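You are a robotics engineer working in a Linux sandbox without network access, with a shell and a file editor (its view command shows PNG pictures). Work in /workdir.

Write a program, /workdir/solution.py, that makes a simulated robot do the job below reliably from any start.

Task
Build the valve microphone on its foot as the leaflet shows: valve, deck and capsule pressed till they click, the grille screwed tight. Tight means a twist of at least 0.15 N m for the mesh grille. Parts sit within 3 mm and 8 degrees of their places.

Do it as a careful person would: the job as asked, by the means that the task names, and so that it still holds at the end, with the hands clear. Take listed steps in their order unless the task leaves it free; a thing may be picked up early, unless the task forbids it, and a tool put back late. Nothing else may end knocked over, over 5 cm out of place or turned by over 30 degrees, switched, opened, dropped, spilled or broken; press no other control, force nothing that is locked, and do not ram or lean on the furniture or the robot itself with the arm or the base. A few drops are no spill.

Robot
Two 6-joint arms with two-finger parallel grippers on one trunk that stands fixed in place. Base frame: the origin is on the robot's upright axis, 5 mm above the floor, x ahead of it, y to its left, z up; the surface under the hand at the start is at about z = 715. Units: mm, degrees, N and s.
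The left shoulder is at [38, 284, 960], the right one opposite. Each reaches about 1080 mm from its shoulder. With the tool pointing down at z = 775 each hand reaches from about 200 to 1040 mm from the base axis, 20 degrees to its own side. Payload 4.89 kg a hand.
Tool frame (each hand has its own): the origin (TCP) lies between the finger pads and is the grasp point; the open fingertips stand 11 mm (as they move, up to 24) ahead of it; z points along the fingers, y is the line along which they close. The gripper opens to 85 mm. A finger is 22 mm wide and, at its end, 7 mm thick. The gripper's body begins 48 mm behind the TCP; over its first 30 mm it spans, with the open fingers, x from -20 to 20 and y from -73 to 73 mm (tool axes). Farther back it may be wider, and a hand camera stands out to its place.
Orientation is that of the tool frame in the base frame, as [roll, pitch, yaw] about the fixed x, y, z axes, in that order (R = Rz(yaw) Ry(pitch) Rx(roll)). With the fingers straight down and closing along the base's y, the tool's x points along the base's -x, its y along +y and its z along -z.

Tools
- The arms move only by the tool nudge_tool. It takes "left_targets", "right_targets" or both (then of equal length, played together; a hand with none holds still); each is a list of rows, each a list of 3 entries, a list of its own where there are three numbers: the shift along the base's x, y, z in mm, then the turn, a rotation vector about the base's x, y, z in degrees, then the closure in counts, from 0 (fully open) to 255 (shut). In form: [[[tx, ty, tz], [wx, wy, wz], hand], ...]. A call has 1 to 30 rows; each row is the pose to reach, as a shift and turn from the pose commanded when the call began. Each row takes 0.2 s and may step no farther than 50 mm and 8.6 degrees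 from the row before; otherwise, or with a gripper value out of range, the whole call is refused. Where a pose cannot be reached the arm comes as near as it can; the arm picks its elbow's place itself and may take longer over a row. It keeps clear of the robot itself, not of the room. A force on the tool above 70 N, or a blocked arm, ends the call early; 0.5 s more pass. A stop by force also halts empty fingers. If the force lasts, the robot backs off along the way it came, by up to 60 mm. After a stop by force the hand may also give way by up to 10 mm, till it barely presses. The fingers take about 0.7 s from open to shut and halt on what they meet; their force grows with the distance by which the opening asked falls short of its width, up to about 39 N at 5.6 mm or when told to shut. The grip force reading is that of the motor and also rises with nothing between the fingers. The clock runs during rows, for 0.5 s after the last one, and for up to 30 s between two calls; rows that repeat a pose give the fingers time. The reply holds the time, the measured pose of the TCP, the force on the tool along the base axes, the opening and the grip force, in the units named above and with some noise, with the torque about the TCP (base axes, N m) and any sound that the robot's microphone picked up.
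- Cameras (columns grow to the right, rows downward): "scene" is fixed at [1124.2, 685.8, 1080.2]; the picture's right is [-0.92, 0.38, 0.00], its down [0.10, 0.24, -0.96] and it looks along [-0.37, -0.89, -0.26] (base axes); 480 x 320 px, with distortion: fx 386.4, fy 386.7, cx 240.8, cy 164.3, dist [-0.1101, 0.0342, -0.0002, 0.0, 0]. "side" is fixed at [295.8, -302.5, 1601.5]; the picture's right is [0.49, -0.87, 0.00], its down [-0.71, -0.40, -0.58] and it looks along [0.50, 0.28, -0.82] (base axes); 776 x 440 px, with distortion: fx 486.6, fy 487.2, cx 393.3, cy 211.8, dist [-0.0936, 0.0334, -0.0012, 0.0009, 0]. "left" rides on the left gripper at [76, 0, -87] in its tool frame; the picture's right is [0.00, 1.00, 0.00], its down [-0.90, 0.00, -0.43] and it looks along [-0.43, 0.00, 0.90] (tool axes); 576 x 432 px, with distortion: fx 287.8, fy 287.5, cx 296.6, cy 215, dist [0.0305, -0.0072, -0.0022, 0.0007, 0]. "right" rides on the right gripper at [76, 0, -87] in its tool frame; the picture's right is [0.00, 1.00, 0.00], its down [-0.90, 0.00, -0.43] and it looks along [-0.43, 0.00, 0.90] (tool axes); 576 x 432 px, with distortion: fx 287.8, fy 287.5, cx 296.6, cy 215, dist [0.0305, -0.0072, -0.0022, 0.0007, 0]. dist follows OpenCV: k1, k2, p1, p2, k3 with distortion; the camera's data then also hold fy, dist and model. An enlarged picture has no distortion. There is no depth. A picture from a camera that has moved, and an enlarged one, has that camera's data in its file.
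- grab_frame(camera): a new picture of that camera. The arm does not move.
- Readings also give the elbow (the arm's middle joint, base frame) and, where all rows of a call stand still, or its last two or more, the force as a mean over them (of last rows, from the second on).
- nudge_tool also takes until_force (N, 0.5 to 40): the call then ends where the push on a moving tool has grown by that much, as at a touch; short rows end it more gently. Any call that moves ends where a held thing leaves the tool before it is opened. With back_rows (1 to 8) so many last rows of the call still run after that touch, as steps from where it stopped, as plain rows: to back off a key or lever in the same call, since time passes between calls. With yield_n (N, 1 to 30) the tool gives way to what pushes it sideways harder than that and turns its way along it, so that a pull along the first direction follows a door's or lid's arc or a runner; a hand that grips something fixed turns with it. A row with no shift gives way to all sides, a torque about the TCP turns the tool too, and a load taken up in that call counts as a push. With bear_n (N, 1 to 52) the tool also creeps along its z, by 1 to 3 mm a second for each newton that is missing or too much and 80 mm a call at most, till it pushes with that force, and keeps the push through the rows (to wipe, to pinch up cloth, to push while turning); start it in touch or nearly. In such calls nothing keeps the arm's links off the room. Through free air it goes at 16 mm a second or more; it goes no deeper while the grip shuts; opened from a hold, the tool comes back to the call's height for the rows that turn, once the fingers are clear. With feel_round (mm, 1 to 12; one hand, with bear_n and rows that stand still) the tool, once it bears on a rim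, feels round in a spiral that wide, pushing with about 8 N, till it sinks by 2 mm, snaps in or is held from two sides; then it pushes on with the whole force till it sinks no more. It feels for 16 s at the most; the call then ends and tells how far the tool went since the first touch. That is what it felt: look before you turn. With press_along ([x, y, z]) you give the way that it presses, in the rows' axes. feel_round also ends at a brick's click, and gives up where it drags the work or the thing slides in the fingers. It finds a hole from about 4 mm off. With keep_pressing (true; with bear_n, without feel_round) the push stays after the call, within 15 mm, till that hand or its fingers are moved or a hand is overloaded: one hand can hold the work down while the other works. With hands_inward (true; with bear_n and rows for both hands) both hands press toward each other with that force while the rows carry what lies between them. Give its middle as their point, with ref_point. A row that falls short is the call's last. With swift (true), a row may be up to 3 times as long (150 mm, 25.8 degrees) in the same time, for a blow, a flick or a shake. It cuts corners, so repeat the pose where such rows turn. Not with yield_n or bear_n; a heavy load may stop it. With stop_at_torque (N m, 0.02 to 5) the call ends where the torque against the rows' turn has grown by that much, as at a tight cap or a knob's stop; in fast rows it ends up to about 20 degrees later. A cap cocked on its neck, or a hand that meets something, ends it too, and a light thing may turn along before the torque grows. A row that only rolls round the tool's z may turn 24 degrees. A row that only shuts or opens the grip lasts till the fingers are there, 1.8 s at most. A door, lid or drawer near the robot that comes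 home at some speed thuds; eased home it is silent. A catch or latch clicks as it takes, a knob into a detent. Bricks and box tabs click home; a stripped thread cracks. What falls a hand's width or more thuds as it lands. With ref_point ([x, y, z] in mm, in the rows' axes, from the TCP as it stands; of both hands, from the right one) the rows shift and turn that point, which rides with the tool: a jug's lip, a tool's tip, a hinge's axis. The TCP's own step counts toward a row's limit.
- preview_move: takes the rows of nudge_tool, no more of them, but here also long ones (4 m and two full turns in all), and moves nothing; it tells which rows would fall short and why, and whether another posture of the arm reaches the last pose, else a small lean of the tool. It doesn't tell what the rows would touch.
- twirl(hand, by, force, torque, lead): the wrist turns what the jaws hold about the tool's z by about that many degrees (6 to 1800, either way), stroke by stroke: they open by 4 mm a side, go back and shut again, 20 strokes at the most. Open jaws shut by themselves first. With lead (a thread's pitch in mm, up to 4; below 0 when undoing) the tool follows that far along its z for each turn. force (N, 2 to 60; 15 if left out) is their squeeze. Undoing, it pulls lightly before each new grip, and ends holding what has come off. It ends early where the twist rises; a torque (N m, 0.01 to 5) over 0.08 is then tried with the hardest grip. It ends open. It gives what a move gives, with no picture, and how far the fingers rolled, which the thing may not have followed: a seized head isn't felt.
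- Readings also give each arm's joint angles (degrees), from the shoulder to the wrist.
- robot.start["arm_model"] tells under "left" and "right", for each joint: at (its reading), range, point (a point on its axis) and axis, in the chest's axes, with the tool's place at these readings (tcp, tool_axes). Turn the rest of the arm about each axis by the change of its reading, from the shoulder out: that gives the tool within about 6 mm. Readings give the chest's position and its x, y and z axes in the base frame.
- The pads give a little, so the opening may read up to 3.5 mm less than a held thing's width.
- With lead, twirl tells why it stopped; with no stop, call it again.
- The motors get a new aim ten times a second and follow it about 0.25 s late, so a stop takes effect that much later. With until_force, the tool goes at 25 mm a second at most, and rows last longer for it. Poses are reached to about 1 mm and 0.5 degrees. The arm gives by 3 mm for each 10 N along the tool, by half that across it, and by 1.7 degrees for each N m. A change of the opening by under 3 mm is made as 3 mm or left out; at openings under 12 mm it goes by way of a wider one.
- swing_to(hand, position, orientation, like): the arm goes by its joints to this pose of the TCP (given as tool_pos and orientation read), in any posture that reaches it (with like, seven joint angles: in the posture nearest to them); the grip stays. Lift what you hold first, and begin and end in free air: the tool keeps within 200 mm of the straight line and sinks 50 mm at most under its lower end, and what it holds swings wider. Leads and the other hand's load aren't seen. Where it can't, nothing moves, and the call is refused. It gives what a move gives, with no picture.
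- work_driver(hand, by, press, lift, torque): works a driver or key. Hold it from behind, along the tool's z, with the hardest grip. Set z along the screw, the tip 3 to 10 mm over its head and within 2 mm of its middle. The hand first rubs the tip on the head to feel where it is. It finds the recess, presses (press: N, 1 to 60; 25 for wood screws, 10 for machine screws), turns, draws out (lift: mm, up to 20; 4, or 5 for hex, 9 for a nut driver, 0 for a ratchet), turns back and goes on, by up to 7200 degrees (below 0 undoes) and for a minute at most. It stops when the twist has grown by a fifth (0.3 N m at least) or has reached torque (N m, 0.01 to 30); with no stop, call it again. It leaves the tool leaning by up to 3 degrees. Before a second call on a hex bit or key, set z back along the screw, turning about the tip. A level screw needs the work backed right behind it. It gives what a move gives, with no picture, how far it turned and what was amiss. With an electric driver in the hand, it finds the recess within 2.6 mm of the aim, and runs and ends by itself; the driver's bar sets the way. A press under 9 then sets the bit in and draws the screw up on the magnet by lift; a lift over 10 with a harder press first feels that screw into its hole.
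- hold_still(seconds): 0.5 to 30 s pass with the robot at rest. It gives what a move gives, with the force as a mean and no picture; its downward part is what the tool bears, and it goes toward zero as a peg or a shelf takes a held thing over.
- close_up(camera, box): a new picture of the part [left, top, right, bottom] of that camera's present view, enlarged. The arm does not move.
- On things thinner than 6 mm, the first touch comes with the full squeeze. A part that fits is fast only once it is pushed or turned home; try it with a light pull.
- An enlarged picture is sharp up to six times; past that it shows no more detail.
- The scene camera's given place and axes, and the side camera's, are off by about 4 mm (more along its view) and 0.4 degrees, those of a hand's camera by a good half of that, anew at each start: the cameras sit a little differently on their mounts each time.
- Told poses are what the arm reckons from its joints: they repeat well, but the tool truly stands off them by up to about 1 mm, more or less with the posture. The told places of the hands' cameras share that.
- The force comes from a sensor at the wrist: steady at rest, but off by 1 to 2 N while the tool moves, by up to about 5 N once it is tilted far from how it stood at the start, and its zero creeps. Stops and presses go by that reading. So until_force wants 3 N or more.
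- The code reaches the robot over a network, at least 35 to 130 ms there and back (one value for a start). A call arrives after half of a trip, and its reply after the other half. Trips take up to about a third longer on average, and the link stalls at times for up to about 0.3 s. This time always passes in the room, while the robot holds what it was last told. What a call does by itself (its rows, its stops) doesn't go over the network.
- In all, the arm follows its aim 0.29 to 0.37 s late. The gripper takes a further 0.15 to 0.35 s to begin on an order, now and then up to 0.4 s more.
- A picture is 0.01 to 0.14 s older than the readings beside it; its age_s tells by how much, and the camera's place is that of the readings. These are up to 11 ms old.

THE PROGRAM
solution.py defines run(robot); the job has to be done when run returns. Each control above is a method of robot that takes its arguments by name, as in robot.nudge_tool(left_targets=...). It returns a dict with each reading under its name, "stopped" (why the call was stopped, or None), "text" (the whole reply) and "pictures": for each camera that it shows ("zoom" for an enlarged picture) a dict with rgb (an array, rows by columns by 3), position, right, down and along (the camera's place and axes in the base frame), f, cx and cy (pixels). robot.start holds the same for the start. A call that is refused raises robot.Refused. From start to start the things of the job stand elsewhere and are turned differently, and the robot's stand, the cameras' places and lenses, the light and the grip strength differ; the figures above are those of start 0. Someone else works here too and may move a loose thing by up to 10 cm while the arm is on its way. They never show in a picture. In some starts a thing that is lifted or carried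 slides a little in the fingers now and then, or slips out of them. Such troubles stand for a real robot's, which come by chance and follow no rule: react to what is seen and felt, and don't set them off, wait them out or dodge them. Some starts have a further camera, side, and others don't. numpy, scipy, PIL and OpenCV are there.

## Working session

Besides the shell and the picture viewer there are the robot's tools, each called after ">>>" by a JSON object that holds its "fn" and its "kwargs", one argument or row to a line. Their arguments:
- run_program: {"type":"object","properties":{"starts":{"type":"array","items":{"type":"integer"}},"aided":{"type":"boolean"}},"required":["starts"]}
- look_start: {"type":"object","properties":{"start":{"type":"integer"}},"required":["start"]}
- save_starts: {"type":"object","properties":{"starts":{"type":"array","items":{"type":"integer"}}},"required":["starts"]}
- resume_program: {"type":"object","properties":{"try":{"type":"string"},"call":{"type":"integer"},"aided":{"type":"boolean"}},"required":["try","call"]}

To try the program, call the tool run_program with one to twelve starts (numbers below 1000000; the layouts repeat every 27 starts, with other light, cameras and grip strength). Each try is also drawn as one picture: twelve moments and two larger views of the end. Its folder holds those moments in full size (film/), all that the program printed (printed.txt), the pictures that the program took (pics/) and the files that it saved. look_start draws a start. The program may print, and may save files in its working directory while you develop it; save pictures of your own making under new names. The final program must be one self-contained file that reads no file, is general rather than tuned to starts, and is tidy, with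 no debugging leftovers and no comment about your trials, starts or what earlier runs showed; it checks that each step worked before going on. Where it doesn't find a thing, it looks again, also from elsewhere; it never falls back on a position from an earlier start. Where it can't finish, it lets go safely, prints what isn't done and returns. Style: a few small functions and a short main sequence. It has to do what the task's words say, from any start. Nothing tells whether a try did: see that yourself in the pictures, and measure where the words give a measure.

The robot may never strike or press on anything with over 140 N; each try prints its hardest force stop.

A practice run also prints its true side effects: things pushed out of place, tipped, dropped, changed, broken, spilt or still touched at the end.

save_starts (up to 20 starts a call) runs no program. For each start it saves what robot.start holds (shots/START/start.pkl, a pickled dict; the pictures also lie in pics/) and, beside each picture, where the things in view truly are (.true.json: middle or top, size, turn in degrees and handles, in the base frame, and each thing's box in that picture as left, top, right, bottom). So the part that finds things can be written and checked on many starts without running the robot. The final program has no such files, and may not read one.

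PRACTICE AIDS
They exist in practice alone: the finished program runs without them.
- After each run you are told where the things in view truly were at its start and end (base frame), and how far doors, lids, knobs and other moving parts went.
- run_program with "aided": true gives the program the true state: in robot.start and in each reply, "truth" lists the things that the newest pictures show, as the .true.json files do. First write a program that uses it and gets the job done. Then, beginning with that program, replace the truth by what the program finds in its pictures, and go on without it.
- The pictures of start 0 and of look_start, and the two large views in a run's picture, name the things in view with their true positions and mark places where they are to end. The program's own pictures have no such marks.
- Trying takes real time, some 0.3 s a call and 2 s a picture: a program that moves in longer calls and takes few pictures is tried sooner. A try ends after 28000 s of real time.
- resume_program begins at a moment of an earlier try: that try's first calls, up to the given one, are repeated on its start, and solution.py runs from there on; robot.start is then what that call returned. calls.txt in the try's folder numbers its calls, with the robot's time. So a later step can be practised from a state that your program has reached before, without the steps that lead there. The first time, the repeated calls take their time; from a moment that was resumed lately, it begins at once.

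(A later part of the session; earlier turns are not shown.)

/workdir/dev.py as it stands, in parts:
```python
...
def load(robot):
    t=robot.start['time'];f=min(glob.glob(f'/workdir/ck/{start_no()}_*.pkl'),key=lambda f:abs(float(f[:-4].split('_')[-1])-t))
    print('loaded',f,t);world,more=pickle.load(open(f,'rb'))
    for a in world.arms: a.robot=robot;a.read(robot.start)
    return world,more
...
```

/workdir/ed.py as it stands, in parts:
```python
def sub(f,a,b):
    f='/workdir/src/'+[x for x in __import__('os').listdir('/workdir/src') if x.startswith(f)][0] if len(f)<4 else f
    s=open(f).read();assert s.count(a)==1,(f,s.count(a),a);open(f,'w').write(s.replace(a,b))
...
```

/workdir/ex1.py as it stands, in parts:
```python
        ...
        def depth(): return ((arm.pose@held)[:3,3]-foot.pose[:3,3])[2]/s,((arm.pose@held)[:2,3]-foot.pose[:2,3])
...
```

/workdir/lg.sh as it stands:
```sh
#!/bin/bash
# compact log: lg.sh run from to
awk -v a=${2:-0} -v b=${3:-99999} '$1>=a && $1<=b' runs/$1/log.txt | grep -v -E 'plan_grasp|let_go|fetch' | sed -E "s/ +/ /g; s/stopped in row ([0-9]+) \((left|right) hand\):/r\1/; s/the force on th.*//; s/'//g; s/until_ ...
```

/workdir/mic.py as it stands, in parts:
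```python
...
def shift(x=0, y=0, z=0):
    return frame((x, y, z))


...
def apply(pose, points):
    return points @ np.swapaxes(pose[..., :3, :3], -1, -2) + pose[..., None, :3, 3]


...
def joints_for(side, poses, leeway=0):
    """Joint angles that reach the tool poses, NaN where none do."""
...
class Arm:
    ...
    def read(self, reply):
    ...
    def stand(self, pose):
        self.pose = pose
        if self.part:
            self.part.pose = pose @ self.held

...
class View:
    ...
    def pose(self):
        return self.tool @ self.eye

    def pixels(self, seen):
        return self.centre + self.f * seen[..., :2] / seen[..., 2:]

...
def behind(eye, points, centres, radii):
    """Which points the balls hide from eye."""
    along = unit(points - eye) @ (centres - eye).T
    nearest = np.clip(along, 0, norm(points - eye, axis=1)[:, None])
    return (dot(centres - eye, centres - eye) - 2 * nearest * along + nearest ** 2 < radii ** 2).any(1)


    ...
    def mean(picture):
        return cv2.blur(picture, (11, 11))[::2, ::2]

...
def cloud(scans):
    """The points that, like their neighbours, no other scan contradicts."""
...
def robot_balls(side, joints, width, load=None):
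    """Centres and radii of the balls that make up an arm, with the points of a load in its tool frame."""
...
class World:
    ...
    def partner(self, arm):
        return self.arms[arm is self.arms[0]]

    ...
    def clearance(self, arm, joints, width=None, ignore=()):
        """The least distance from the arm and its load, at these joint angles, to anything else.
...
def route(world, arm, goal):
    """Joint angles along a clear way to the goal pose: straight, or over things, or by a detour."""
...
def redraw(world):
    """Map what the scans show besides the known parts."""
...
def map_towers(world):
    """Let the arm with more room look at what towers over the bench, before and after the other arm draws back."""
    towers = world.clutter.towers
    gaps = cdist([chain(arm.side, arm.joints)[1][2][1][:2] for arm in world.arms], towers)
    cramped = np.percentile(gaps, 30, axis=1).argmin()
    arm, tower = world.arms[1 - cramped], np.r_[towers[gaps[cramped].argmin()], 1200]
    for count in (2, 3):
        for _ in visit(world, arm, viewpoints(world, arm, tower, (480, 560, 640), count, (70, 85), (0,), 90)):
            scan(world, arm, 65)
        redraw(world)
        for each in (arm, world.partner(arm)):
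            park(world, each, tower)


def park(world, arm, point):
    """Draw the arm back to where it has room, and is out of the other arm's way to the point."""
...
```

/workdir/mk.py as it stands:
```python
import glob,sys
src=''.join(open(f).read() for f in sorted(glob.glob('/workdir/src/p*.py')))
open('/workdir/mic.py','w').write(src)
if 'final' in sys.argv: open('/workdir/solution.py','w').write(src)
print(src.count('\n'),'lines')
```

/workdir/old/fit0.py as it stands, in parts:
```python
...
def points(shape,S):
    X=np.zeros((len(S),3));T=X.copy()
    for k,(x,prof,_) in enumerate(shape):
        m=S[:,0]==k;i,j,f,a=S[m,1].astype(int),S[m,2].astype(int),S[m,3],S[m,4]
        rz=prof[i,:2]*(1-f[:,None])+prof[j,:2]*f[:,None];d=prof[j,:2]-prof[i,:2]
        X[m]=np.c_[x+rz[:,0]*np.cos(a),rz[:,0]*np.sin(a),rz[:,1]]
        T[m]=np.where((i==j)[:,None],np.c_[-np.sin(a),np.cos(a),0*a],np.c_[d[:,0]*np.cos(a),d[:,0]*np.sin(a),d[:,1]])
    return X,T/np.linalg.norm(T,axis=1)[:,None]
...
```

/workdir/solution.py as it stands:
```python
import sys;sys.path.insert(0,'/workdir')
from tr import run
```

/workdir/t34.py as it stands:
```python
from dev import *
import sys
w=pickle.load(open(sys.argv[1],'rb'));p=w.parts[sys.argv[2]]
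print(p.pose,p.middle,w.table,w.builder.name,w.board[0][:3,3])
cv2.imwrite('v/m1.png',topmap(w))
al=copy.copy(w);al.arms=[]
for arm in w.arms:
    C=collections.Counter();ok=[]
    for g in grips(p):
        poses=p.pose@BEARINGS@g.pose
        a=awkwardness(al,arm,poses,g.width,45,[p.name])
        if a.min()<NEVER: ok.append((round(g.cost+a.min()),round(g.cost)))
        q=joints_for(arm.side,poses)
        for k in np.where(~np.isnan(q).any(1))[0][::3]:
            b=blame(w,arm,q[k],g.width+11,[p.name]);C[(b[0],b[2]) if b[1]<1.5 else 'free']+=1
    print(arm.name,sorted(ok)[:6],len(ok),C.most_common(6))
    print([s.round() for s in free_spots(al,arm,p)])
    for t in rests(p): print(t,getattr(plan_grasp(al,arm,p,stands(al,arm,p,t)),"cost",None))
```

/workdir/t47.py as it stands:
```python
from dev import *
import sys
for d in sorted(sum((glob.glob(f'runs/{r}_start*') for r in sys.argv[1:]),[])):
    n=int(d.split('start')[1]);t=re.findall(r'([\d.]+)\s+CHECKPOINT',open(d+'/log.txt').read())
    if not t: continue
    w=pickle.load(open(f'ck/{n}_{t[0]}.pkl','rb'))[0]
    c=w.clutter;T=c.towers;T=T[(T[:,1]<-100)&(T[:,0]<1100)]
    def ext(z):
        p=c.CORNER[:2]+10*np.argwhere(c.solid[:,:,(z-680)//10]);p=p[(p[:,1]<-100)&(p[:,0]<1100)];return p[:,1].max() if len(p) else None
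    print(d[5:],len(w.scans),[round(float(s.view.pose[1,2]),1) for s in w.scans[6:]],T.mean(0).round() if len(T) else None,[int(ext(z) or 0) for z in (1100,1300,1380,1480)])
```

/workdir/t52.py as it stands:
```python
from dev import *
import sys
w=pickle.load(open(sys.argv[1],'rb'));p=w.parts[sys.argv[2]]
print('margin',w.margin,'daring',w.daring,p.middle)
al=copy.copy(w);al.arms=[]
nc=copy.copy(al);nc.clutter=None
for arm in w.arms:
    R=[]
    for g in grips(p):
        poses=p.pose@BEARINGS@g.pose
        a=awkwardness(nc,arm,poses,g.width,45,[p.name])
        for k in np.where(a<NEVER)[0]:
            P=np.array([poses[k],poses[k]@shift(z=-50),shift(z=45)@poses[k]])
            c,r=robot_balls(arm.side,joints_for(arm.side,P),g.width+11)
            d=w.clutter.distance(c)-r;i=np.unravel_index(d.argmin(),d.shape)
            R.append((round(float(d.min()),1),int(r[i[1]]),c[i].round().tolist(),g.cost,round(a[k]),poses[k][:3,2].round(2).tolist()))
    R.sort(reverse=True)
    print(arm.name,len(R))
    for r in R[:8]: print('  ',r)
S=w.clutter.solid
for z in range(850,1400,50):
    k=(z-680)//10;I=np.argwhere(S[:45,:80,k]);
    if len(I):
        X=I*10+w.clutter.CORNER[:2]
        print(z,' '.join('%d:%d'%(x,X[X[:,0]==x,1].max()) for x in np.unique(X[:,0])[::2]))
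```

```bash
cd /workdir && cat > t53.py <<'EOF'
from dev import *
import sys
w=pickle.load(open(sys.argv[1],'rb'))
print(len(w.scans),[a.pose[:3,3].round() for a in w.arms])
ims=[]
for s in w.scans:
    im=(np.sqrt(s.view.rgb[...,::-1]/255)*255).astype('u1').copy()
    d=cv2.resize(s.depth.astype('f4'),tuple(s.view.size.tolist()),interpolation=cv2.INTER_NEAREST)
    col=cv2.applyColorMap((d.clip(150,1000)/1000*255).astype('u1'),cv2.COLORMAP_JET)
    m=(d>0)&(np.indices(d.shape).sum(0)%3==0);im[m]=col[m];ims.append(cv2.resize(im,(480,360),interpolation=cv2.INTER_AREA))
    print(s.view.pose[:3,3].round(),s.view.pose[:3,2])
while len(ims)%4: ims.append(0*ims[0])
cv2.imwrite('v/s1.png',np.vstack([np.hstack(ims[k:k+4]) for k in range(0,len(ims),4)]))
S=w.clutter.solid
for z in range(850,1500,50):
    k=(z-680)//10;I=np.argwhere(S[:60,:90,k]);
    if len(I):
        X=I*10+w.clutter.CORNER[:2]
        print(z,' '.join('%d:%d'%(x,X[X[:,0]==x,1].max()) for x in np.unique(X[:,0])[::2]))
EOF
python3 t53.py runs/102_start124/w72.pkl
```

```text
8 [array([ 261.,  149., 1200.]), array([ 321., -400., 1100.])]
[ 436.  135. 1185.] [ 0.4  -0.16 -0.9 ]
[ 490.  114. 1205.] [ 0.55 -0.53 -0.64]
[ 507.   35. 1263.] [ 0.29 -0.95 -0.1 ]
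[ 316. -333. 1118.] [ 0.42 -0.08 -0.9 ]
[ 376. -344. 1138.] [ 0.74  0.16 -0.65]
[ 432. -285. 1197.] [ 0.74  0.66 -0.11]
[ 288.  -11. 1255.] [ 0.25 -0.96  0.1 ]
[ 290.  -16. 1108.] [ 0.24 -0.9   0.36]
850 420:-620 440:-540 460:-550 480:-550 500:-540 520:-540 540:-540 560:-560 630:-540 650:-550 670:-560 690:-560 710:-550 730:-570 750:-560 770:-250 790:-560
900 420:-630 440:-550 460:-550 480:-550 500:-540 520:-540 540:-540 560:-580 630:-570 650:-580 670:-570 690:-590 710:-580 730:-580 750:-580 770:-590 790:-580
950 420:-630 440:-550 490:-550 510:-540 530:-540 550:-530 620:-620 640:-610 660:-620 680:-600 700:-600 720:-620 740:-620 760:-620 780:-610
1000 420:-630 490:-550 510:-540 530:-540 550:-530 630:-620 650:-620 670:-620 690:-630 710:-630 730:-630 750:-640 770:-640 790:-640
1050 420:-630 490:-550 510:-550 530:-540 550:-540
1100 420:-630 490:-580 540:-540 560:-580
1150 420:-630 490:-580 540:-540 560:-580
1200 420:-630 490:-580 540:-540 560:-550
1250 420:-630 490:-580 540:-540 560:-520 580:-510
1300 420:-630 490:-580 530:-520 550:-530 570:-510 590:-530
1350 420:-630 490:-580 510:-520 530:-520 550:-530 570:-510
1400 420:-560 440:-540 470:-550 490:-560 510:-520 530:-520 550:-530 570:-510
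1450 420:-560 440:-540 460:-550 480:-550 500:-520 520:-530 540:-520 560:-510 580:-520
```

View /workdir/v/s1.png

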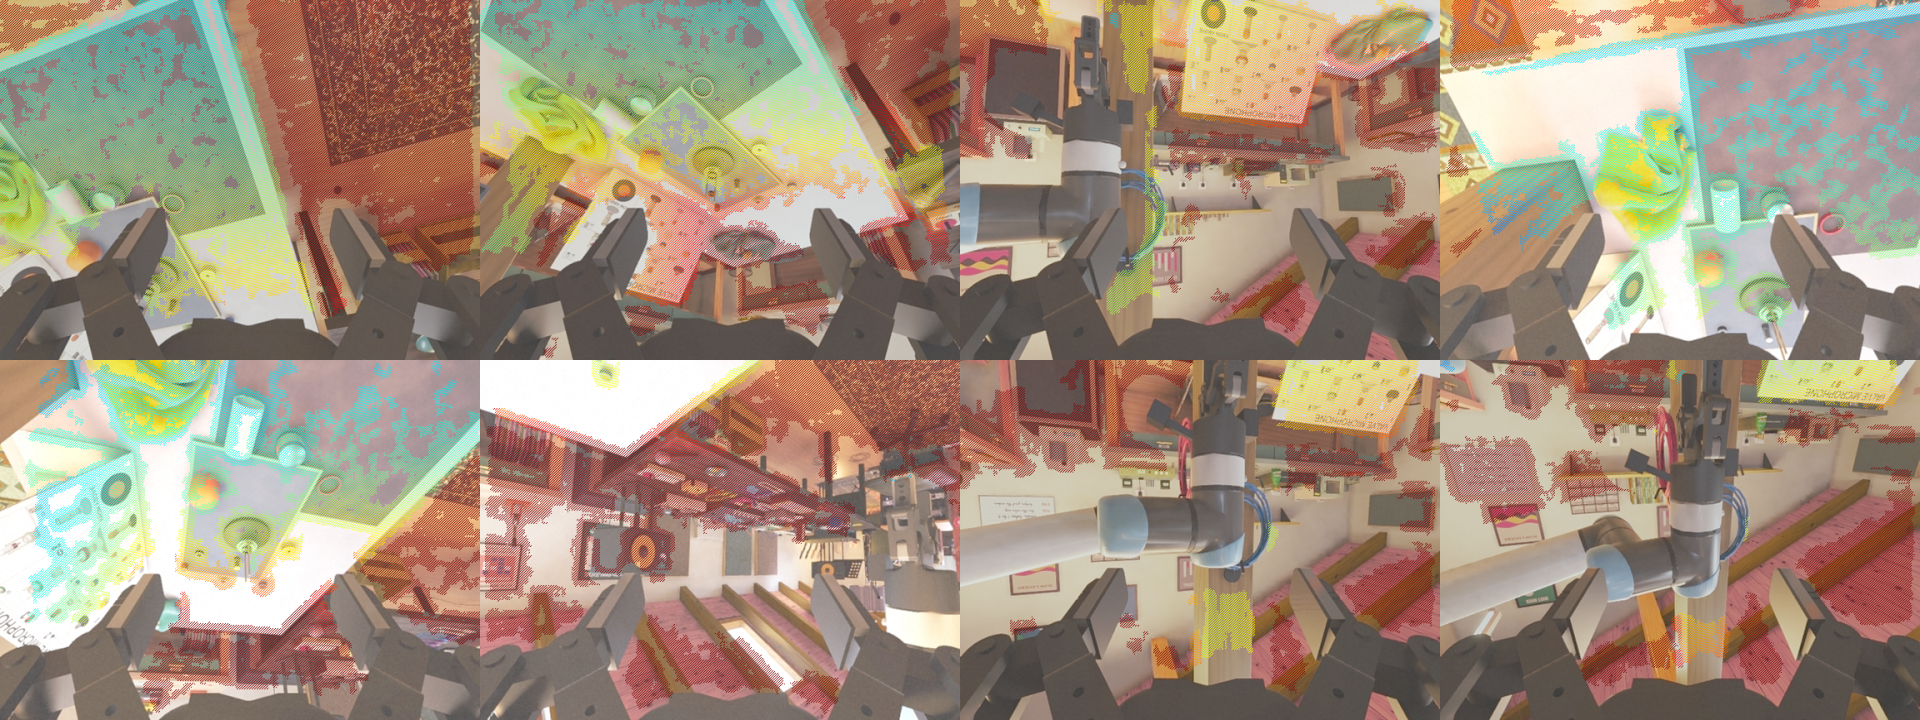

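```bash
cd /workdir && cat t37.py; cat t48.py; python3 t47.py 100 101 102 2>&1 | cut -c1-200
```

```text
"offline plan of the whole job from the first checkpoint of each start"
import sys,time,os
os.environ['OPENBLAS_NUM_THREADS']='1'
from dev import *
cv2.setNumThreads(1)
if os.environ.get('R'): mic.LINK_RADII=eval(os.environ['R'])
def travel(w,a,g): route(w,a,g);a.stand(g)
mic.travel=travel
Arm.move=lambda a,g,*x,**k:(a.stand(shift(z=8)@g),dict(stopped=None))[1]
def lg(a): a.part=None;a.width=85;a.pose=a.pose@shift(z=-50)
mic.let_go=lg
def first(n): return pickle.load(open(min(glob.glob(f'ck/{n}_*.pkl'),key=lambda f:float(f[:-4].split('_')[-1])+1e3*(time.time()-os.path.getmtime(f)>AGE)),'rb'))[0]
AGE=12*3600
def fetch_offline(w,name):
    part=w.parts[name];s=name[:4];a=None
    try:
      for rel in (25,30,60,120,240):
        part.spin_known=name=='card'
        if name!='card': part.pose=part.pose@turn(z=bearing(part.pose[2,:3]))
        a=choose_arm(w,part,rel);s+=' D%d'%w.daring if w.daring else ''
        if not a: s+=' NONE';break
        park(w,w.partner(a),part.middle);vp=list(visit(w,a,viewpoints(w,a,part.middle,(200,260),2,room=20))) or list(visit(w,a,viewpoints(w,a,part.middle,(330,400),2,room=12)))
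        _,g,final=plan_fetch(w,[a],part,rel);s+=' %s%s'%(a.name[0],'%.0f'%g.cost if g else '-')+('' if len(vp)==2 else ' VIEWS%d'%len(vp))
        if not g: continue
        a.width=g.width+11;travel(w,a,part.pose@g.pose@shift(z=-50));a.width=g.width-2;a.part=part;a.held=inv(g.pose);a.stand(shift(z=45)@part.pose@g.pose)
        if final:
            goal=best_turn(w,a,[p for seat in seats(w,part) for p in spins(seat)[::24 if name in KEYED else 1]]);travel(w,a,shift(z=headroom(w,part,goal))@goal@g.pose);a.part=None;a.width=85;break
        set_down(w,a)
    except Trouble as e:
        s+=' !!'+str(e)
        if a: a.part=None
    return s
if __name__=='__main__':
  for n in map(int,sys.argv[1:]):
    w=first(n);t=time.time();out=[];built=()
    for p in w.others(w.foot):
        if abs(p.pose[2,2])>.995: p.pose=shift(*p.middle)@turn(*np.degrees(np.cross(p.pose[:3,2],UP))*np.sign(p.pose[2,2]))@shift(*-p.middle)@p.pose
    for name in SEATS:
        out.append(fetch_offline(w,name));built+=(name,);del w.parts[name];w.parts['foot']=Part('foot',w.size,w.foot.pose,built)
    print(n,'|'.join(out),'%.0fs'%(time.time()-t),flush=True)
from dev import *
import sys
for d in ['runs/100_start49','runs/098_start49','runs/100_start103','runs/099_start76','runs/092_start85','runs/092_start95','runs/092_start97','runs/099_start74']:
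    n=int(d.split('start')[1]);t=re.findall(r'([\d.]+)\s+CHECKPOINT',open(d+'/log.txt').read())
    w=pickle.load(open(f'ck/{n}_{t[0]}.pkl','rb'))[0];S=w.scans;w.parts={};w.board=None
    for k in (6,8,11)[:2+(len(S)>8)]:
        w.scans=S[:k];redraw(w);T=w.clutter.towers
        g=ndimage.label(ndimage.maximum_filter(w.clutter.solid[...,40],7))[0];lab=g[tuple(((T-w.clutter.CORNER[:2])//10).T)]
        print(d[5:],k,[(T[lab==l].mean(0).round().tolist(),int((lab==l).sum())) for l in set(lab)])
100_start100 11 [-1.0, -0.8, -0.9, -0.7, -0.9] [ 905. -468.] [-390, -360, -380, -380]
100_start101 11 [-0.7, -1.0, -0.7, -1.0, -0.8] [ 887. -252.] [-180, -130, -130, -130]
100_start102 11 [-0.9, -0.7, -0.7, -1.0, -0.5] [ 901. -319.] [-230, -190, -190, -190]
100_start103 8 [-1.0, -0.9] [ 496. -602.] [-580, -550, -540, -550]
100_start104 11 [-1.0, -0.8, -1.0, -0.9, -1.0] [ 725. -679.] [-600, -570, -590, -590]
100_start105 11 [-1.0, -0.8, -1.0, -0.8, -0.9] [ 450. -404.] [-370, -330, -320, -330]
100_start106 11 [-0.9, -0.7, -0.9, -0.7, -0.9] [ 891. -477.] [-410, -370, -370, -370]
100_start49 8 [1.0, 1.0] [ 474. -609.] [-580, -580, -580, -580]
100_start75 11 [-0.9, -0.7, -0.7, -1.0, -0.8] [ 902. -310.] [-230, -190, -190, -190]
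100_start99 11 [-0.7, -1.0, -0.7, -1.0, -0.8] [ 902. -262.] [-180, -150, -150, -150]
101_start107 11 [-1.0, -0.8, -0.9, -1.0, -0.9] [ 875. -522.] [-440, -410, -420, -420]
101_start108 11 [-0.9, -1.0, -0.9, -1.0, -0.9] [ 871. -518.] [-440, -410, -420, -420]
101_start109 11 [-1.0, -1.0, -1.0, -1.0, -0.8] [ 527. -276.] [-230, -180, -180, -180]
101_start110 11 [-0.7, -0.5, -0.5, -0.9, -0.2] [1053. -152.] [-110, -110, -110, -110]
101_start111 11 [-1.0, -0.9, -1.0, -0.8, -0.9] [ 501. -363.] [-290, -250, -250, -250]
101_start112 8 [-0.9, -1.0] [ 537. -612.] [-570, -540, -530, -540]
101_start113 11 [-0.9, -1.0, -0.7, -1.0, -0.3] [ 901. -248.] [-150, -120, -130, -130]
101_start114 11 [-1.0, -0.8, -1.0, -0.9, -0.8] [ 473. -414.] [-370, -340, -320, -340]
101_start115 11 [-0.7, -1.0, -0.7, -1.0, -0.2] [ 877. -216.] [-110, -110, -110, -110]
101_start116 11 [-1.0, -0.7, -0.9, -1.0, -0.7] [ 812. -521.] [-450, -420, -440, -440]
102_start114 11 [-1.0, -0.9, -1.0, -0.9, -0.8] [ 473. -410.] [-350, -330, -320, -340]
102_start117 11 [-1.0, -0.8, -1.0, -0.8, -0.9] [ 801. -591.] [-510, -480, -520, -520]
102_start118 11 [-1.0, -0.8, -0.9, -0.7, -1.0] [ 811. -533.] [-460, -440, -440, -440]
102_start119 11 [-1.0, -0.9, -1.0, -1.0, -0.9] [ 434. -448.] [-380, -370, -360, -370]
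102_start120 11 [-0.9, -0.5, -0.7, -1.0, -0.2] [ 825. -183.] [-110, -110, -110, -110]
102_start121 11 [-1.0, -0.8, -1.0, -0.8, -0.9] [ 819. -576.] [-500, -480, -500, -500]
102_start122 8 [-1.0, -0.9] [ 479. -498.] [-460, -430, -430, -430]
102_start123 11 [-0.7, -0.9, -0.7, -0.8, -0.5] [ 852. -241.] [-160, -120, -120, -120]
102_start124 16 [-1.0, -0.9, -0.2, -0.6, -1.0, -0.2, -0.0, 0.4, -1.0, -0.9] [ 496. -559.] [-530, -510, -490, -510]
102_start125 11 [-1.0, -0.8, -0.9, -1.0, -0.9] [ 846. -509.] [-430, -400, -400, -400]
```

```bash
cd /workdir && cat > t54.py <<'EOF'
"offline replay of map_towers: where the looks are taken from and how much of the tower the other arm hides"
from dev import *
import sys
def travel(w,a,g): route(w,a,g);a.stand(g)
mic.travel=travel
for d in sys.argv[1:]:
    d='runs/'+d;n=int(d.split('start')[1]);t=re.findall(r'([\d.]+)\s+CHECKPOINT',open(d+'/log.txt').read())
    w=pickle.load(open(f'ck/{n}_{t[0]}.pkl','rb'))[0];S=w.scans;T=w.clutter.towers;T=T[(T[:,1]<-100)&(T[:,0]<1100)].mean(0)
    w.parts={};w.board=None;w.scans=S[:6];redraw(w);w.margin=w.daring=0
    for a,k in zip(w.arms,(0,3)): a.part=None;a.width=85;a.stand(S[k].view.tool)
    print(d,T.round())
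    def scan(w,a,s):
        o=w.partner(a);c,r=robot_balls(o.side,o.joints,85);eye=(a.pose@a.eye)[:3,3]
        P=np.array([(T[0]+dx,T[1]+dy,z) for dx in(-80,0,60) for dy in (0,80) for z in range(1050,1400,50)])
        start=a.pose;across = start[:3, 1] * np.sign(start[:3, 1] @ (-0.5, -a.side, 0))
        cl=[round(float(w.clearance(a,joints_for(a.side,(shift(*m*s)@start)[None],10))[0])) for m in (across, across / 2 - 0.9 * (start @ a.eye)[:3, 1])]
        print('  ',len(w.scans),a.name,eye.round(),'dist %.0f'%norm(eye[:2]-T),'other',o.pose[:3,3].round(),'hidden %.2f'%behind(eye,P,c[r>10],r[r>10]+25).mean(),cl)
        w.scans.append(S[min(len(w.scans),len(S)-1,7 if len(S)>11 else 99)])
    mic.scan=scan
    mic.map_towers(w)
EOF
python3 t54.py 102_start124 102_start122 100_start103 101_start112 102_start114 102_start119 101_start109
```

```text
runs/102_start124 [ 496. -559.]
   6 left [ 289.  -11. 1255.] dist 586 other [ 391. -347. 1029.] hidden 0.83 [91, 88]
   7 left [ 290.  -15. 1109.] dist 581 other [ 391. -347. 1029.] hidden 0.88 [121, 110]
runs/102_start122 [ 479. -498.]
   6 left [ 254.   58. 1256.] dist 599 other [ 324. -308. 1073.] hidden 0.33 [135, 149]
   7 left [ 276.  -23. 1122.] dist 516 other [ 324. -308. 1073.] hidden 0.48 [88, 63]
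runs/100_start103 [ 496. -602.]
   6 left [ 411. -112. 1249.] dist 497 other [ 344. -465. 1005.] hidden 0.07 [91, 94]
   7 left [ 268.  -56. 1111.] dist 592 other [ 344. -465. 1005.] hidden 0.36 [40, 53]
runs/101_start112 [ 537. -612.]
   6 left [ 408.  -37. 1111.] dist 589 other [ 348. -391. 1014.] hidden 0.00 [139, 125]
   7 left [ 243.   24. 1265.] dist 701 other [ 348. -391. 1014.] hidden 0.31 [146, 146]
runs/102_start114 [ 473. -410.]
   6 left [ 244.  158. 1254.] dist 613 other [ 302. -213. 1043.] hidden 0.31 [165, 166]
   7 left [ 628.   34. 1246.] dist 471 other [ 302. -213. 1043.] hidden 0.00 [170, 170]
   8 left [ 265.   81. 1246.] dist 534 other [ 260. -250. 1100.] hidden 0.00 [115, 93]
   9 left [ 628.   34. 1246.] dist 471 other [ 260. -250. 1100.] hidden 0.00 [170, 170]
   10 left [ 112.   98. 1108.] dist 623 other [ 260. -250. 1100.] hidden 0.26 [35, 72]
runs/102_start119 [ 434. -448.]
   6 left [ 340.  247. 1263.] dist 701 other [ 293. -228. 1016.] hidden 0.29 [109, 129]
   7 left [ 619.   93. 1255.] dist 571 other [ 293. -228. 1016.] hidden 0.00 [170, 170]
   8 left [ 505.  225. 1263.] dist 677 other [ 320.  -50. 1100.] hidden 0.07 [109, 100]
   9 left [ 340.  247. 1263.] dist 701 other [ 320.  -50. 1100.] hidden 0.60 [90, 84]
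   10 left [ 619.   93. 1255.] dist 571 other [ 320.  -50. 1100.] hidden 0.00 [124, 141]
runs/101_start109 [ 527. -276.]
   6 left [ 355.  141. 1249.] dist 451 other [ 403. -177. 1093.] hidden 0.31 [116, 104]
   7 left [ 622.  219. 1258.] dist 504 other [ 403. -177. 1093.] hidden 0.12 [174, 174]
   8 left [ 355.  141. 1249.] dist 451 other [ 260. -250. 1100.] hidden 0.00 [164, 153]
   9 left [ 622.  219. 1258.] dist 504 other [ 260. -250. 1100.] hidden 0.00 [174, 174]
   10 left [ 241.   90. 1124.] dist 464 other [ 260. -250. 1100.] hidden 0.00 [98, 91]
```

```bash
cd /workdir && cat ed.py && python3 - <<'EOF'
from ed import *
sub('p7','''        for each in (arm, world.partner(arm)):
            park(world, each, tower)''','''        for each in (arm, world.partner(arm)):
            park(world, each, tower + (500, 0, 0))''')
EOF
python3 mk.py; python3 t54.py 102_start124 102_start122 100_start103 101_start112 102_start114 102_start119 101_start109 101_start111 100_start104 100_start101 101_start110
```

```text
def sub(f,a,b):
    f='/workdir/src/'+[x for x in __import__('os').listdir('/workdir/src') if x.startswith(f)][0] if len(f)<4 else f
    s=open(f).read();assert s.count(a)==1,(f,s.count(a),a);open(f,'w').write(s.replace(a,b))
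def put(f,name,text):
    "replace a top-level def or class by text"
    import re
    f='/workdir/src/'+[x for x in __import__('os').listdir('/workdir/src') if x.startswith(f)][0]
    s=open(f).read();m=re.search(r'^(def|class) %s\b.*?(?=\n\n\n|\Z)'%name,s,re.S|re.M);assert m,name
    rest=s[m.end():]
    open(f,'w').write((s[:m.start()]+text.strip('\n')+(rest or '\n')) if text else s[:m.start()]+rest[3:] if rest else s[:m.start()-2])
1906 lines
runs/102_start124 [ 496. -559.]
   6 left [ 289.  -11. 1255.] dist 586 other [ 391. -347. 1029.] hidden 0.83 [91, 88]
   7 left [ 290.  -15. 1109.] dist 581 other [ 391. -347. 1029.] hidden 0.88 [121, 110]
   8 left [ 289.  -11. 1255.] dist 586 other [ 320. -400. 1100.] hidden 0.12 [108, 135]
   9 left [ 433.  -76. 1122.] dist 486 other [ 320. -400. 1100.] hidden 0.00 [103, 92]
   10 left [ 433.  -72. 1247.] dist 490 other [ 320. -400. 1100.] hidden 0.00 [106, 98]
runs/102_start122 [ 479. -498.]
   6 left [ 254.   58. 1256.] dist 599 other [ 324. -308. 1073.] hidden 0.33 [135, 149]
   7 left [ 276.  -23. 1122.] dist 516 other [ 324. -308. 1073.] hidden 0.48 [88, 63]
   8 left [ 275.  -19. 1248.] dist 520 other [ 320. -350. 1100.] hidden 0.31 [86, 115]
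   9 left [ 276.  -23. 1122.] dist 516 other [ 320. -350. 1100.] hidden 0.26 [121, 109]
   10 left [ 399.   -2. 1248.] dist 502 other [ 320. -350. 1100.] hidden 0.00 [140, 127]
runs/100_start103 [ 496. -602.]
   6 left [ 411. -112. 1249.] dist 497 other [ 344. -465. 1005.] hidden 0.07 [91, 94]
   7 left [ 268.  -56. 1111.] dist 592 other [ 344. -465. 1005.] hidden 0.36 [40, 53]
   8 left [ 411. -112. 1249.] dist 497 other [ 320. -400. 1100.] hidden 0.00 [68, 67]
   9 left [ 268.  -56. 1111.] dist 592 other [ 320. -400. 1100.] hidden 0.26 [78, 81]
   10 left [ 267.  -52. 1257.] dist 596 other [ 320. -400. 1100.] hidden 0.33 [76, 102]
runs/101_start112 [ 537. -612.]
   6 left [ 408.  -37. 1111.] dist 589 other [ 348. -391. 1014.] hidden 0.00 [139, 125]
   7 left [ 243.   24. 1265.] dist 701 other [ 348. -391. 1014.] hidden 0.31 [146, 146]
   8 left [ 408.  -37. 1111.] dist 589 other [ 320. -400. 1100.] hidden 0.00 [147, 134]
   9 left [ 243.   24. 1265.] dist 701 other [ 320. -400. 1100.] hidden 0.12 [146, 152]
   10 left [ 408.  -33. 1257.] dist 593 other [ 320. -400. 1100.] hidden 0.00 [130, 141]
runs/102_start114 [ 473. -410.]
   6 left [ 244.  158. 1254.] dist 613 other [ 302. -213. 1043.] hidden 0.31 [165, 166]
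   7 left [ 628.   34. 1246.] dist 471 other [ 302. -213. 1043.] hidden 0.00 [170, 170]
   8 left [ 265.   81. 1246.] dist 534 other [ 260. -250. 1100.] hidden 0.00 [115, 93]
   9 left [ 628.   34. 1246.] dist 471 other [ 260. -250. 1100.] hidden 0.00 [170, 170]
   10 left [ 112.   98. 1108.] dist 623 other [ 260. -250. 1100.] hidden 0.26 [35, 72]
runs/102_start119 [ 434. -448.]
   6 left [ 340.  247. 1263.] dist 701 other [ 293. -228. 1016.] hidden 0.29 [109, 129]
   7 left [ 619.   93. 1255.] dist 571 other [ 293. -228. 1016.] hidden 0.00 [170, 170]
   8 left [ 340.  247. 1263.] dist 701 other [ 260. -250. 1100.] hidden 0.00 [109, 129]
   9 left [ 619.   93. 1255.] dist 571 other [ 260. -250. 1100.] hidden 0.00 [170, 170]
   10 left [ 217.   68. 1122.] dist 559 other [ 260. -250. 1100.] hidden 0.26 [104, 93]
runs/101_start109 [ 527. -276.]
   6 left [ 355.  141. 1249.] dist 451 other [ 403. -177. 1093.] hidden 0.31 [116, 104]
   7 left [ 622.  219. 1258.] dist 504 other [ 403. -177. 1093.] hidden 0.12 [174, 174]
   8 left [ 355.  141. 1249.] dist 451 other [ 320. -400. 1100.] hidden 0.00 [174, 174]
   9 left [ 622.  219. 1258.] dist 504 other [ 320. -400. 1100.] hidden 0.00 [174, 174]
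   10 left [ 241.   90. 1124.] dist 464 other [ 320. -400. 1100.] hidden 0.00 [158, 174]
runs/101_start111 [ 501. -363.]
   6 left [ 442.  307. 1266.] dist 672 other [ 325. -165. 1022.] hidden 0.00 [137, 149]
   7 left [ 163.  153. 1258.] dist 617 other [ 325. -165. 1022.] hidden 0.79 [102, 135]
   8 left [ 442.  307. 1266.] dist 672 other [ 260. -250. 1100.] hidden 0.00 [137, 149]
   9 left [ 204.   81. 1124.] dist 534 other [ 260. -250. 1100.] hidden 0.00 [106, 89]
   10 left [ 680.   83. 1250.] dist 481 other [ 260. -250. 1100.] hidden 0.00 [-99, 172]
runs/100_start104 [ 725. -679.]
   6 left [ 467. -136. 1112.] dist 601 other [ 457. -445.  998.] hidden 0.00 [66, 83]
   7 left [ 610. -113. 1258.] dist 577 other [ 457. -445.  998.] hidden 0.00 [136, 137]
   8 left [ 486. -209. 1250.] dist 527 other [ 400. -500. 1100.] hidden 0.00 [51, 62]
   9 left [ 333. -191. 1112.] dist 625 other [ 400. -500. 1100.] hidden 0.00 [52, 74]
   10 left [ 610. -196. 1124.] dist 496 other [ 400. -500. 1100.] hidden 0.00 [119, 128]
runs/100_start101 [ 887. -252.]
   6 left [ 386.   94. 1256.] dist 609 other [ 567. -220.  994.] hidden 0.00 [100, 102]
   7 left [ 656.  161. 1248.] dist 473 other [ 567. -220.  994.] hidden 0.00 [154, 159]
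   8 left [ 442.   37. 1248.] dist 531 other [ 400. -350. 1100.] hidden 0.00 [143, 151]
   9 left [ 656.  161. 1248.] dist 473 other [ 400. -350. 1100.] hidden 0.00 [170, 170]
   10 left [ 301.  -24. 1110.] dist 628 other [ 400. -350. 1100.] hidden 0.00 [80, 97]
runs/101_start110 [1053. -152.]
   6 left [ 672.  167. 1252.] dist 497 other [ 574. -130.  992.] hidden 0.00 [80, 103]
   7 left [ 462.  145. 1103.] dist 662 other [ 574. -130.  992.] hidden 0.00 [63, 50]
   8 left [ 596.   68. 1252.] dist 507 other [ 480. -300. 1100.] hidden 0.00 [159, 180]
   9 left [ 771.  243. 1252.] dist 486 other [ 480. -300. 1100.] hidden 0.00 [184, 184]
   10 left [ 552.  -48. 1127.] dist 512 other [ 480. -300. 1100.] hidden 0.00 [40, 78]
```

```bash
cd /workdir && cat > t55.py <<'EOF'
from dev import *
import sys
w=pickle.load(open(sys.argv[1],'rb'))
P=cloud(w.scans);T=w.clutter.towers;T=T[(T[:,1]<-100)&(T[:,0]<1100)].mean(0)
ims=[]
for k,s in enumerate([None]):
    im=np.zeros((800,1200,3),'u1')
    for j,s in enumerate(w.scans):
        Q=s.points[norm(s.points[:,:2]-T,axis=1)<190];keep=cKDTree(P).query(Q)[0]<1e-3 if len(Q) else []
        col=cv2.applyColorMap(np.uint8([[j*23]]),cv2.COLORMAP_HSV)[0,0]
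        cv2.putText(im,str(j),(5,20+18*j),0,.5,col.tolist())
        for q in Q[keep]:
            v=int(1500-q[2])
            if 0<=v<800: im[v,int(200+q[1]-T[1])]=col;im[v,int(600+q[0]-T[0])]=col
            if 850<q[2]<1120: im[int(200-q[0]+T[0]),int(1000-q[1]+T[1])]=col
            if 1120<q[2]: im[int(600-q[0]+T[0]),int(1000-q[1]+T[1])]=col
cv2.imwrite('v/s2.png',im);print(T)
EOF
python3 t55.py runs/102_start114/w290.pkl
```

```text
[ 473.26 -410.29]
```

View /workdir/v/s2.png

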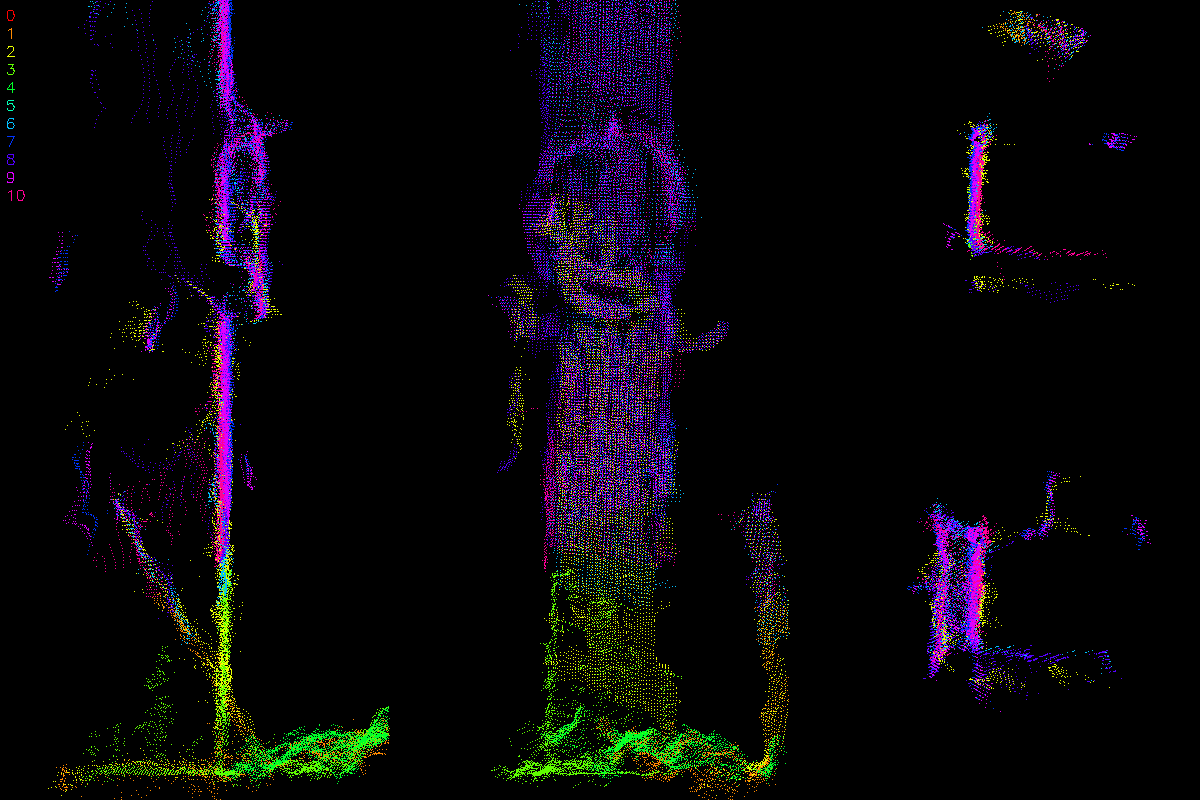

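```bash
cd /workdir && W=150 ./lg.sh 102_start119 320 640 | head -60; python3 t52.py runs/102_start119/w324.pkl capsule | head -8; python3 t52.py runs/102_start119/w505.pkl capsule | head -8;  python3 t34.py runs/102_start119/w505.pkl capsule
```

```text
 324 547.7 fit#94 fit_nearby capsule 2 0.82 [-0.53 -0.54 -1.17] [-0.37 0.29 0.] sw 0.32
 324 547.7 fit#96 fit_nearby capsule 2 0.57 [-2.01 0.55 -5.2] [0.28 -0.01 -0.] sw 0.21
 324 547.7 fit#98 examine capsule 2 0.80 [0.05 0.03 -0.01] [-0. 0. 0.] sw 0.39
 324 547.7 !! Lost the capsule cannot be gripped where it seems to be 
 324 547.7 empty_hands
 328 554.2 find_parts
 404 619.7 = 1.00
 404 619.7 ===== capsule
 404 619.7 !! Lost the capsule cannot be gripped where it seems to be 
 404 619.7 empty_hands
 406 637.2 seek_foot left
 422 678.5 fit#100 seek_foot foot 3 0.78 [-0.83 -0.26 -0.23] [0.01 0.01 0.19] sw -0.00
 422 678.5 fit#102 seek_foot foot 3 0.78 [0.03 -0.01 -0.02] [0. 0. 0.06] sw -0.00
 422 678.5 find_parts
 497 739.1 = 1.00
 497 739.1 ===== capsule
 498 758.8 examine right capsule
 505 776.8 fit#104 fit_nearby capsule 2 0.67 [-0.47 0.26 -0.45] [0.94 0.52 0.] sw 0.10
 505 776.8 fit#106 fit_nearby capsule 2 0.44 [-0.46 -2.41 -5.73] [-0.11 0.37 -0.] sw -0.04
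 505 776.8 fit#108 examine capsule 2 0.65 [0. -0. -0.04] [0. -0. -0.] sw 0.15
 505 776.8 !! Lost the capsule cannot be gripped where it seems to be 
 505 776.8 empty_hands
 507 779.7 find_parts
 584 847.5 = 1.00
 584 847.5 ===== capsule
 585 867.2 examine right capsule
 592 885.5 fit#110 fit_nearby capsule 2 0.56 [0.47 -0.21 -0.24] [-0.88 -1.33 0.] sw 0.11
 592 885.5 fit#112 fit_nearby capsule 2 0.39 [0.69 1.7 -4.79] [-1.93 -1.55 0.] sw -0.32
 592 885.5 fit#114 examine capsule 2 0.58 [0.08 -0.08 -0.03] [-0. 0. -0.] sw 0.06
 592 885.5 pick right capsule grip(tilt -30 cost 42) 0.00
 596 896.9 fit#115 pick capsule 1 0.91 [0.16 -0.36 -0.23] [-0. 0. 0.] sw -0.13
 596 896.9 fit#117 pick capsule 3 0.61 [0.12 -0.35 -0.1] [0. 0. 0.] sw -0.08
 600 906.1 set_down right
 603 915.3 > r {uf: 3} [681.5,-61.5,781.5] F [-1.0,-1.3,2.3] M [0.2,-0.21,0.0] w 30.8 r9 the force on t
 606 923.6 examine left capsule
 611 935.6 fit#119 fit_nearby capsule 2 0.62 [-0.29 -0.4 -0.36] [-0.65 0.21 -0.] sw 0.06
 611 935.6 fit#121 fit_nearby capsule 2 0.40 [-2.19 -0.23 -5.42] [-1.73 -1.43 -0.] sw -1.51
 611 935.6 fit#123 examine capsule 2 0.60 [0.02 0.03 0.] [-0. 0. -0.] sw 0.09
 611 935.6 pick left capsule grip(tilt 8 cost 9) 1.00
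 616 953.0 fit#124 pick capsule 1 0.85 [-0.1 -0.11 0.02] [-0. -0. 0.] sw 0.07
 616 953.0 fit#126 pick capsule 3 0.70 [-0.06 -0.07 0.05] [-0. -0. -0.] sw 0.06
 620 959.3 fit#127 fit_in_hand capsule 1 0.76 [-0.02 0.02 -0.05] [-0.03 -0.11 -0.] sw 0.04
 620 959.3 fit#128 fit_in_hand capsule 1 0.76 [-0. 0.01 -0.06] [-0.09 -0.1 -0.] sw 0.06
 621 962.1 insert left
 621 962.1 lower left
 625 974.6 fit#129 fit_in_hand capsule 1 0.80 [0.26 -0.03 -2.6] [-0.04 -0.05 -0.] sw -0.04
 625 974.6 fit#130 fit_in_hand capsule 1 0.79 [0.05 -0.04 -0.02] [-0.13 -0.12 -0.] sw 0.04
 626 974.6 fit#131 check_foot foot 1 0.76 [-0.11 0.26 -0.03] [-0. 0. -0.05] sw -0.27
 628 976.0 fit#132 fit_in_hand capsule 1 0.81 [0.08 -0. -0.08] [-0.03 -0.13 -0.] sw -0.04
 628 976.0 fit#133 fit_in_hand capsule 1 0.81 [0.09 -0.01 -0.09] [-0.09 -0.13 -0.] sw -0.04
 629 976.0 fit#134 check_foot foot 1 0.77 [-0. 0.24 -0.01] [-0. 0. 0.] sw -0.36
 631 978.7 > l {uf: 4} [758.8,-123.3,929.1] F [-0.5,-0.2,-1.3] M [-0.06,-0.15,-0.02] w 30.4 r5 
 632 980.5 > heard: snap l {uf: 9} [759.0,-123.4,923.1] F [-0.8,0.5,0.3] M [-0.11,-0.12,-0.01] w 30.4 r6 
 634 983.4 check_seat left capsule 5.00
 635 983.4 fit#135 check_seat capsule 1 0.88 [-0.03 0.17 0.45] [-0.36 0. -0.] sw -0.02
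 635 983.4 check_seat left capsule 2.50
 636 983.4 fit#136 check_seat capsule 1 0.87 [0.04 0.02 0.12] [0.01 -0.01 0.] sw -0.04
 637 984.6 CHECKPOINT ring MB 287 real 1149
 637 984.6 ===== ring
 637 984.6 examine left ring
margin 0 daring 20 [1013.98 -161.69  740.24]
left 0
right 190
   (-14.0, 64, [459.0, -339.0, 1083.0], 4.5, 7, [0.36, -0.1, -0.93])
   (-14.0, 64, [459.0, -339.0, 1083.0], 4.5, 7, [0.36, -0.1, -0.93])
   (-14.0, 64, [458.0, -339.0, 1085.0], 19.5, 7, [0.36, -0.1, -0.93])
   (-14.0, 64, [458.0, -339.0, 1085.0], 19.5, 7, [0.36, -0.1, -0.93])
   (-22.8, 64, [456.0, -346.0, 1097.0], 19.5, 8, [0.37, -0.05, -0.93])
margin 0 daring 20 [1013.72 -161.54  740.72]
left 0
right 194
   (-14.0, 64, [458.0, -339.0, 1086.0], 19.5, 7, [0.36, -0.1, -0.93])
   (-14.0, 64, [458.0, -339.0, 1086.0], 19.5, 7, [0.36, -0.1, -0.93])
   (-14.0, 64, [458.0, -339.0, 1084.0], 4.5, 7, [0.36, -0.1, -0.93])
   (-14.0, 64, [458.0, -339.0, 1084.0], 4.5, 7, [0.36, -0.1, -0.93])
   (-22.8, 64, [456.0, -346.0, 1096.0], 4.5, 8, [0.37, -0.05, -0.93])
[[   0.6     0.8    -0.   1013.72]
 [  -0.8     0.6     0.   -161.54]
 [   0.     -0.      1.    730.68]
 [   0.      0.      0.      1.  ]] [1013.72 -161.54  740.72] 729.8491865529438 left [ 757.95 -147.62  741.85]
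left [] 0 []
[array([ 580., -164.,  742.]), array([1000., -124.,  730.]), array([600., -64., 742.])]
(0,) None
(90, -90) None
right [] 0 [(('clutter', 64), 88), (('foot', 46), 42), (('floor', 46), 16), (('floor', 64), 12), (('foot', 64), 2)]
[array([600., -64., 742.]), array([ 520., -104.,  730.]), array([680., -64., 742.])]
(0,) None
(90, -90) None
```

```bash
cd /workdir && cat > t56.py <<'EOF'
from dev import *
import sys
ims=[]
for f,P in (('runs/102_start114/w290.pkl',(440,-362,1030)),('runs/102_start119/w505.pkl',(435,-385,1030))):
  w=pickle.load(open(f,'rb'))
  for s in w.scans[7:11]:
    uv=s.view.pixels(apply(inv(s.view.pose),np.array([P],float)))[0]
    im=(np.sqrt(s.view.rgb[...,::-1]/255)*255).astype('u1').copy()
    M=np.array([[2.5,0,200-2.5*uv[0]],[0,2.5,200-2.5*uv[1]]]);ims.append(cv2.warpAffine(im,M,(400,400),flags=cv2.INTER_CUBIC)[::-1,::-1])
cv2.imwrite('v/s1.png',np.vstack([np.hstack(ims[k:k+4]) for k in range(0,len(ims),4)]))
EOF
python3 t56.py
```

```text
(no output)
```

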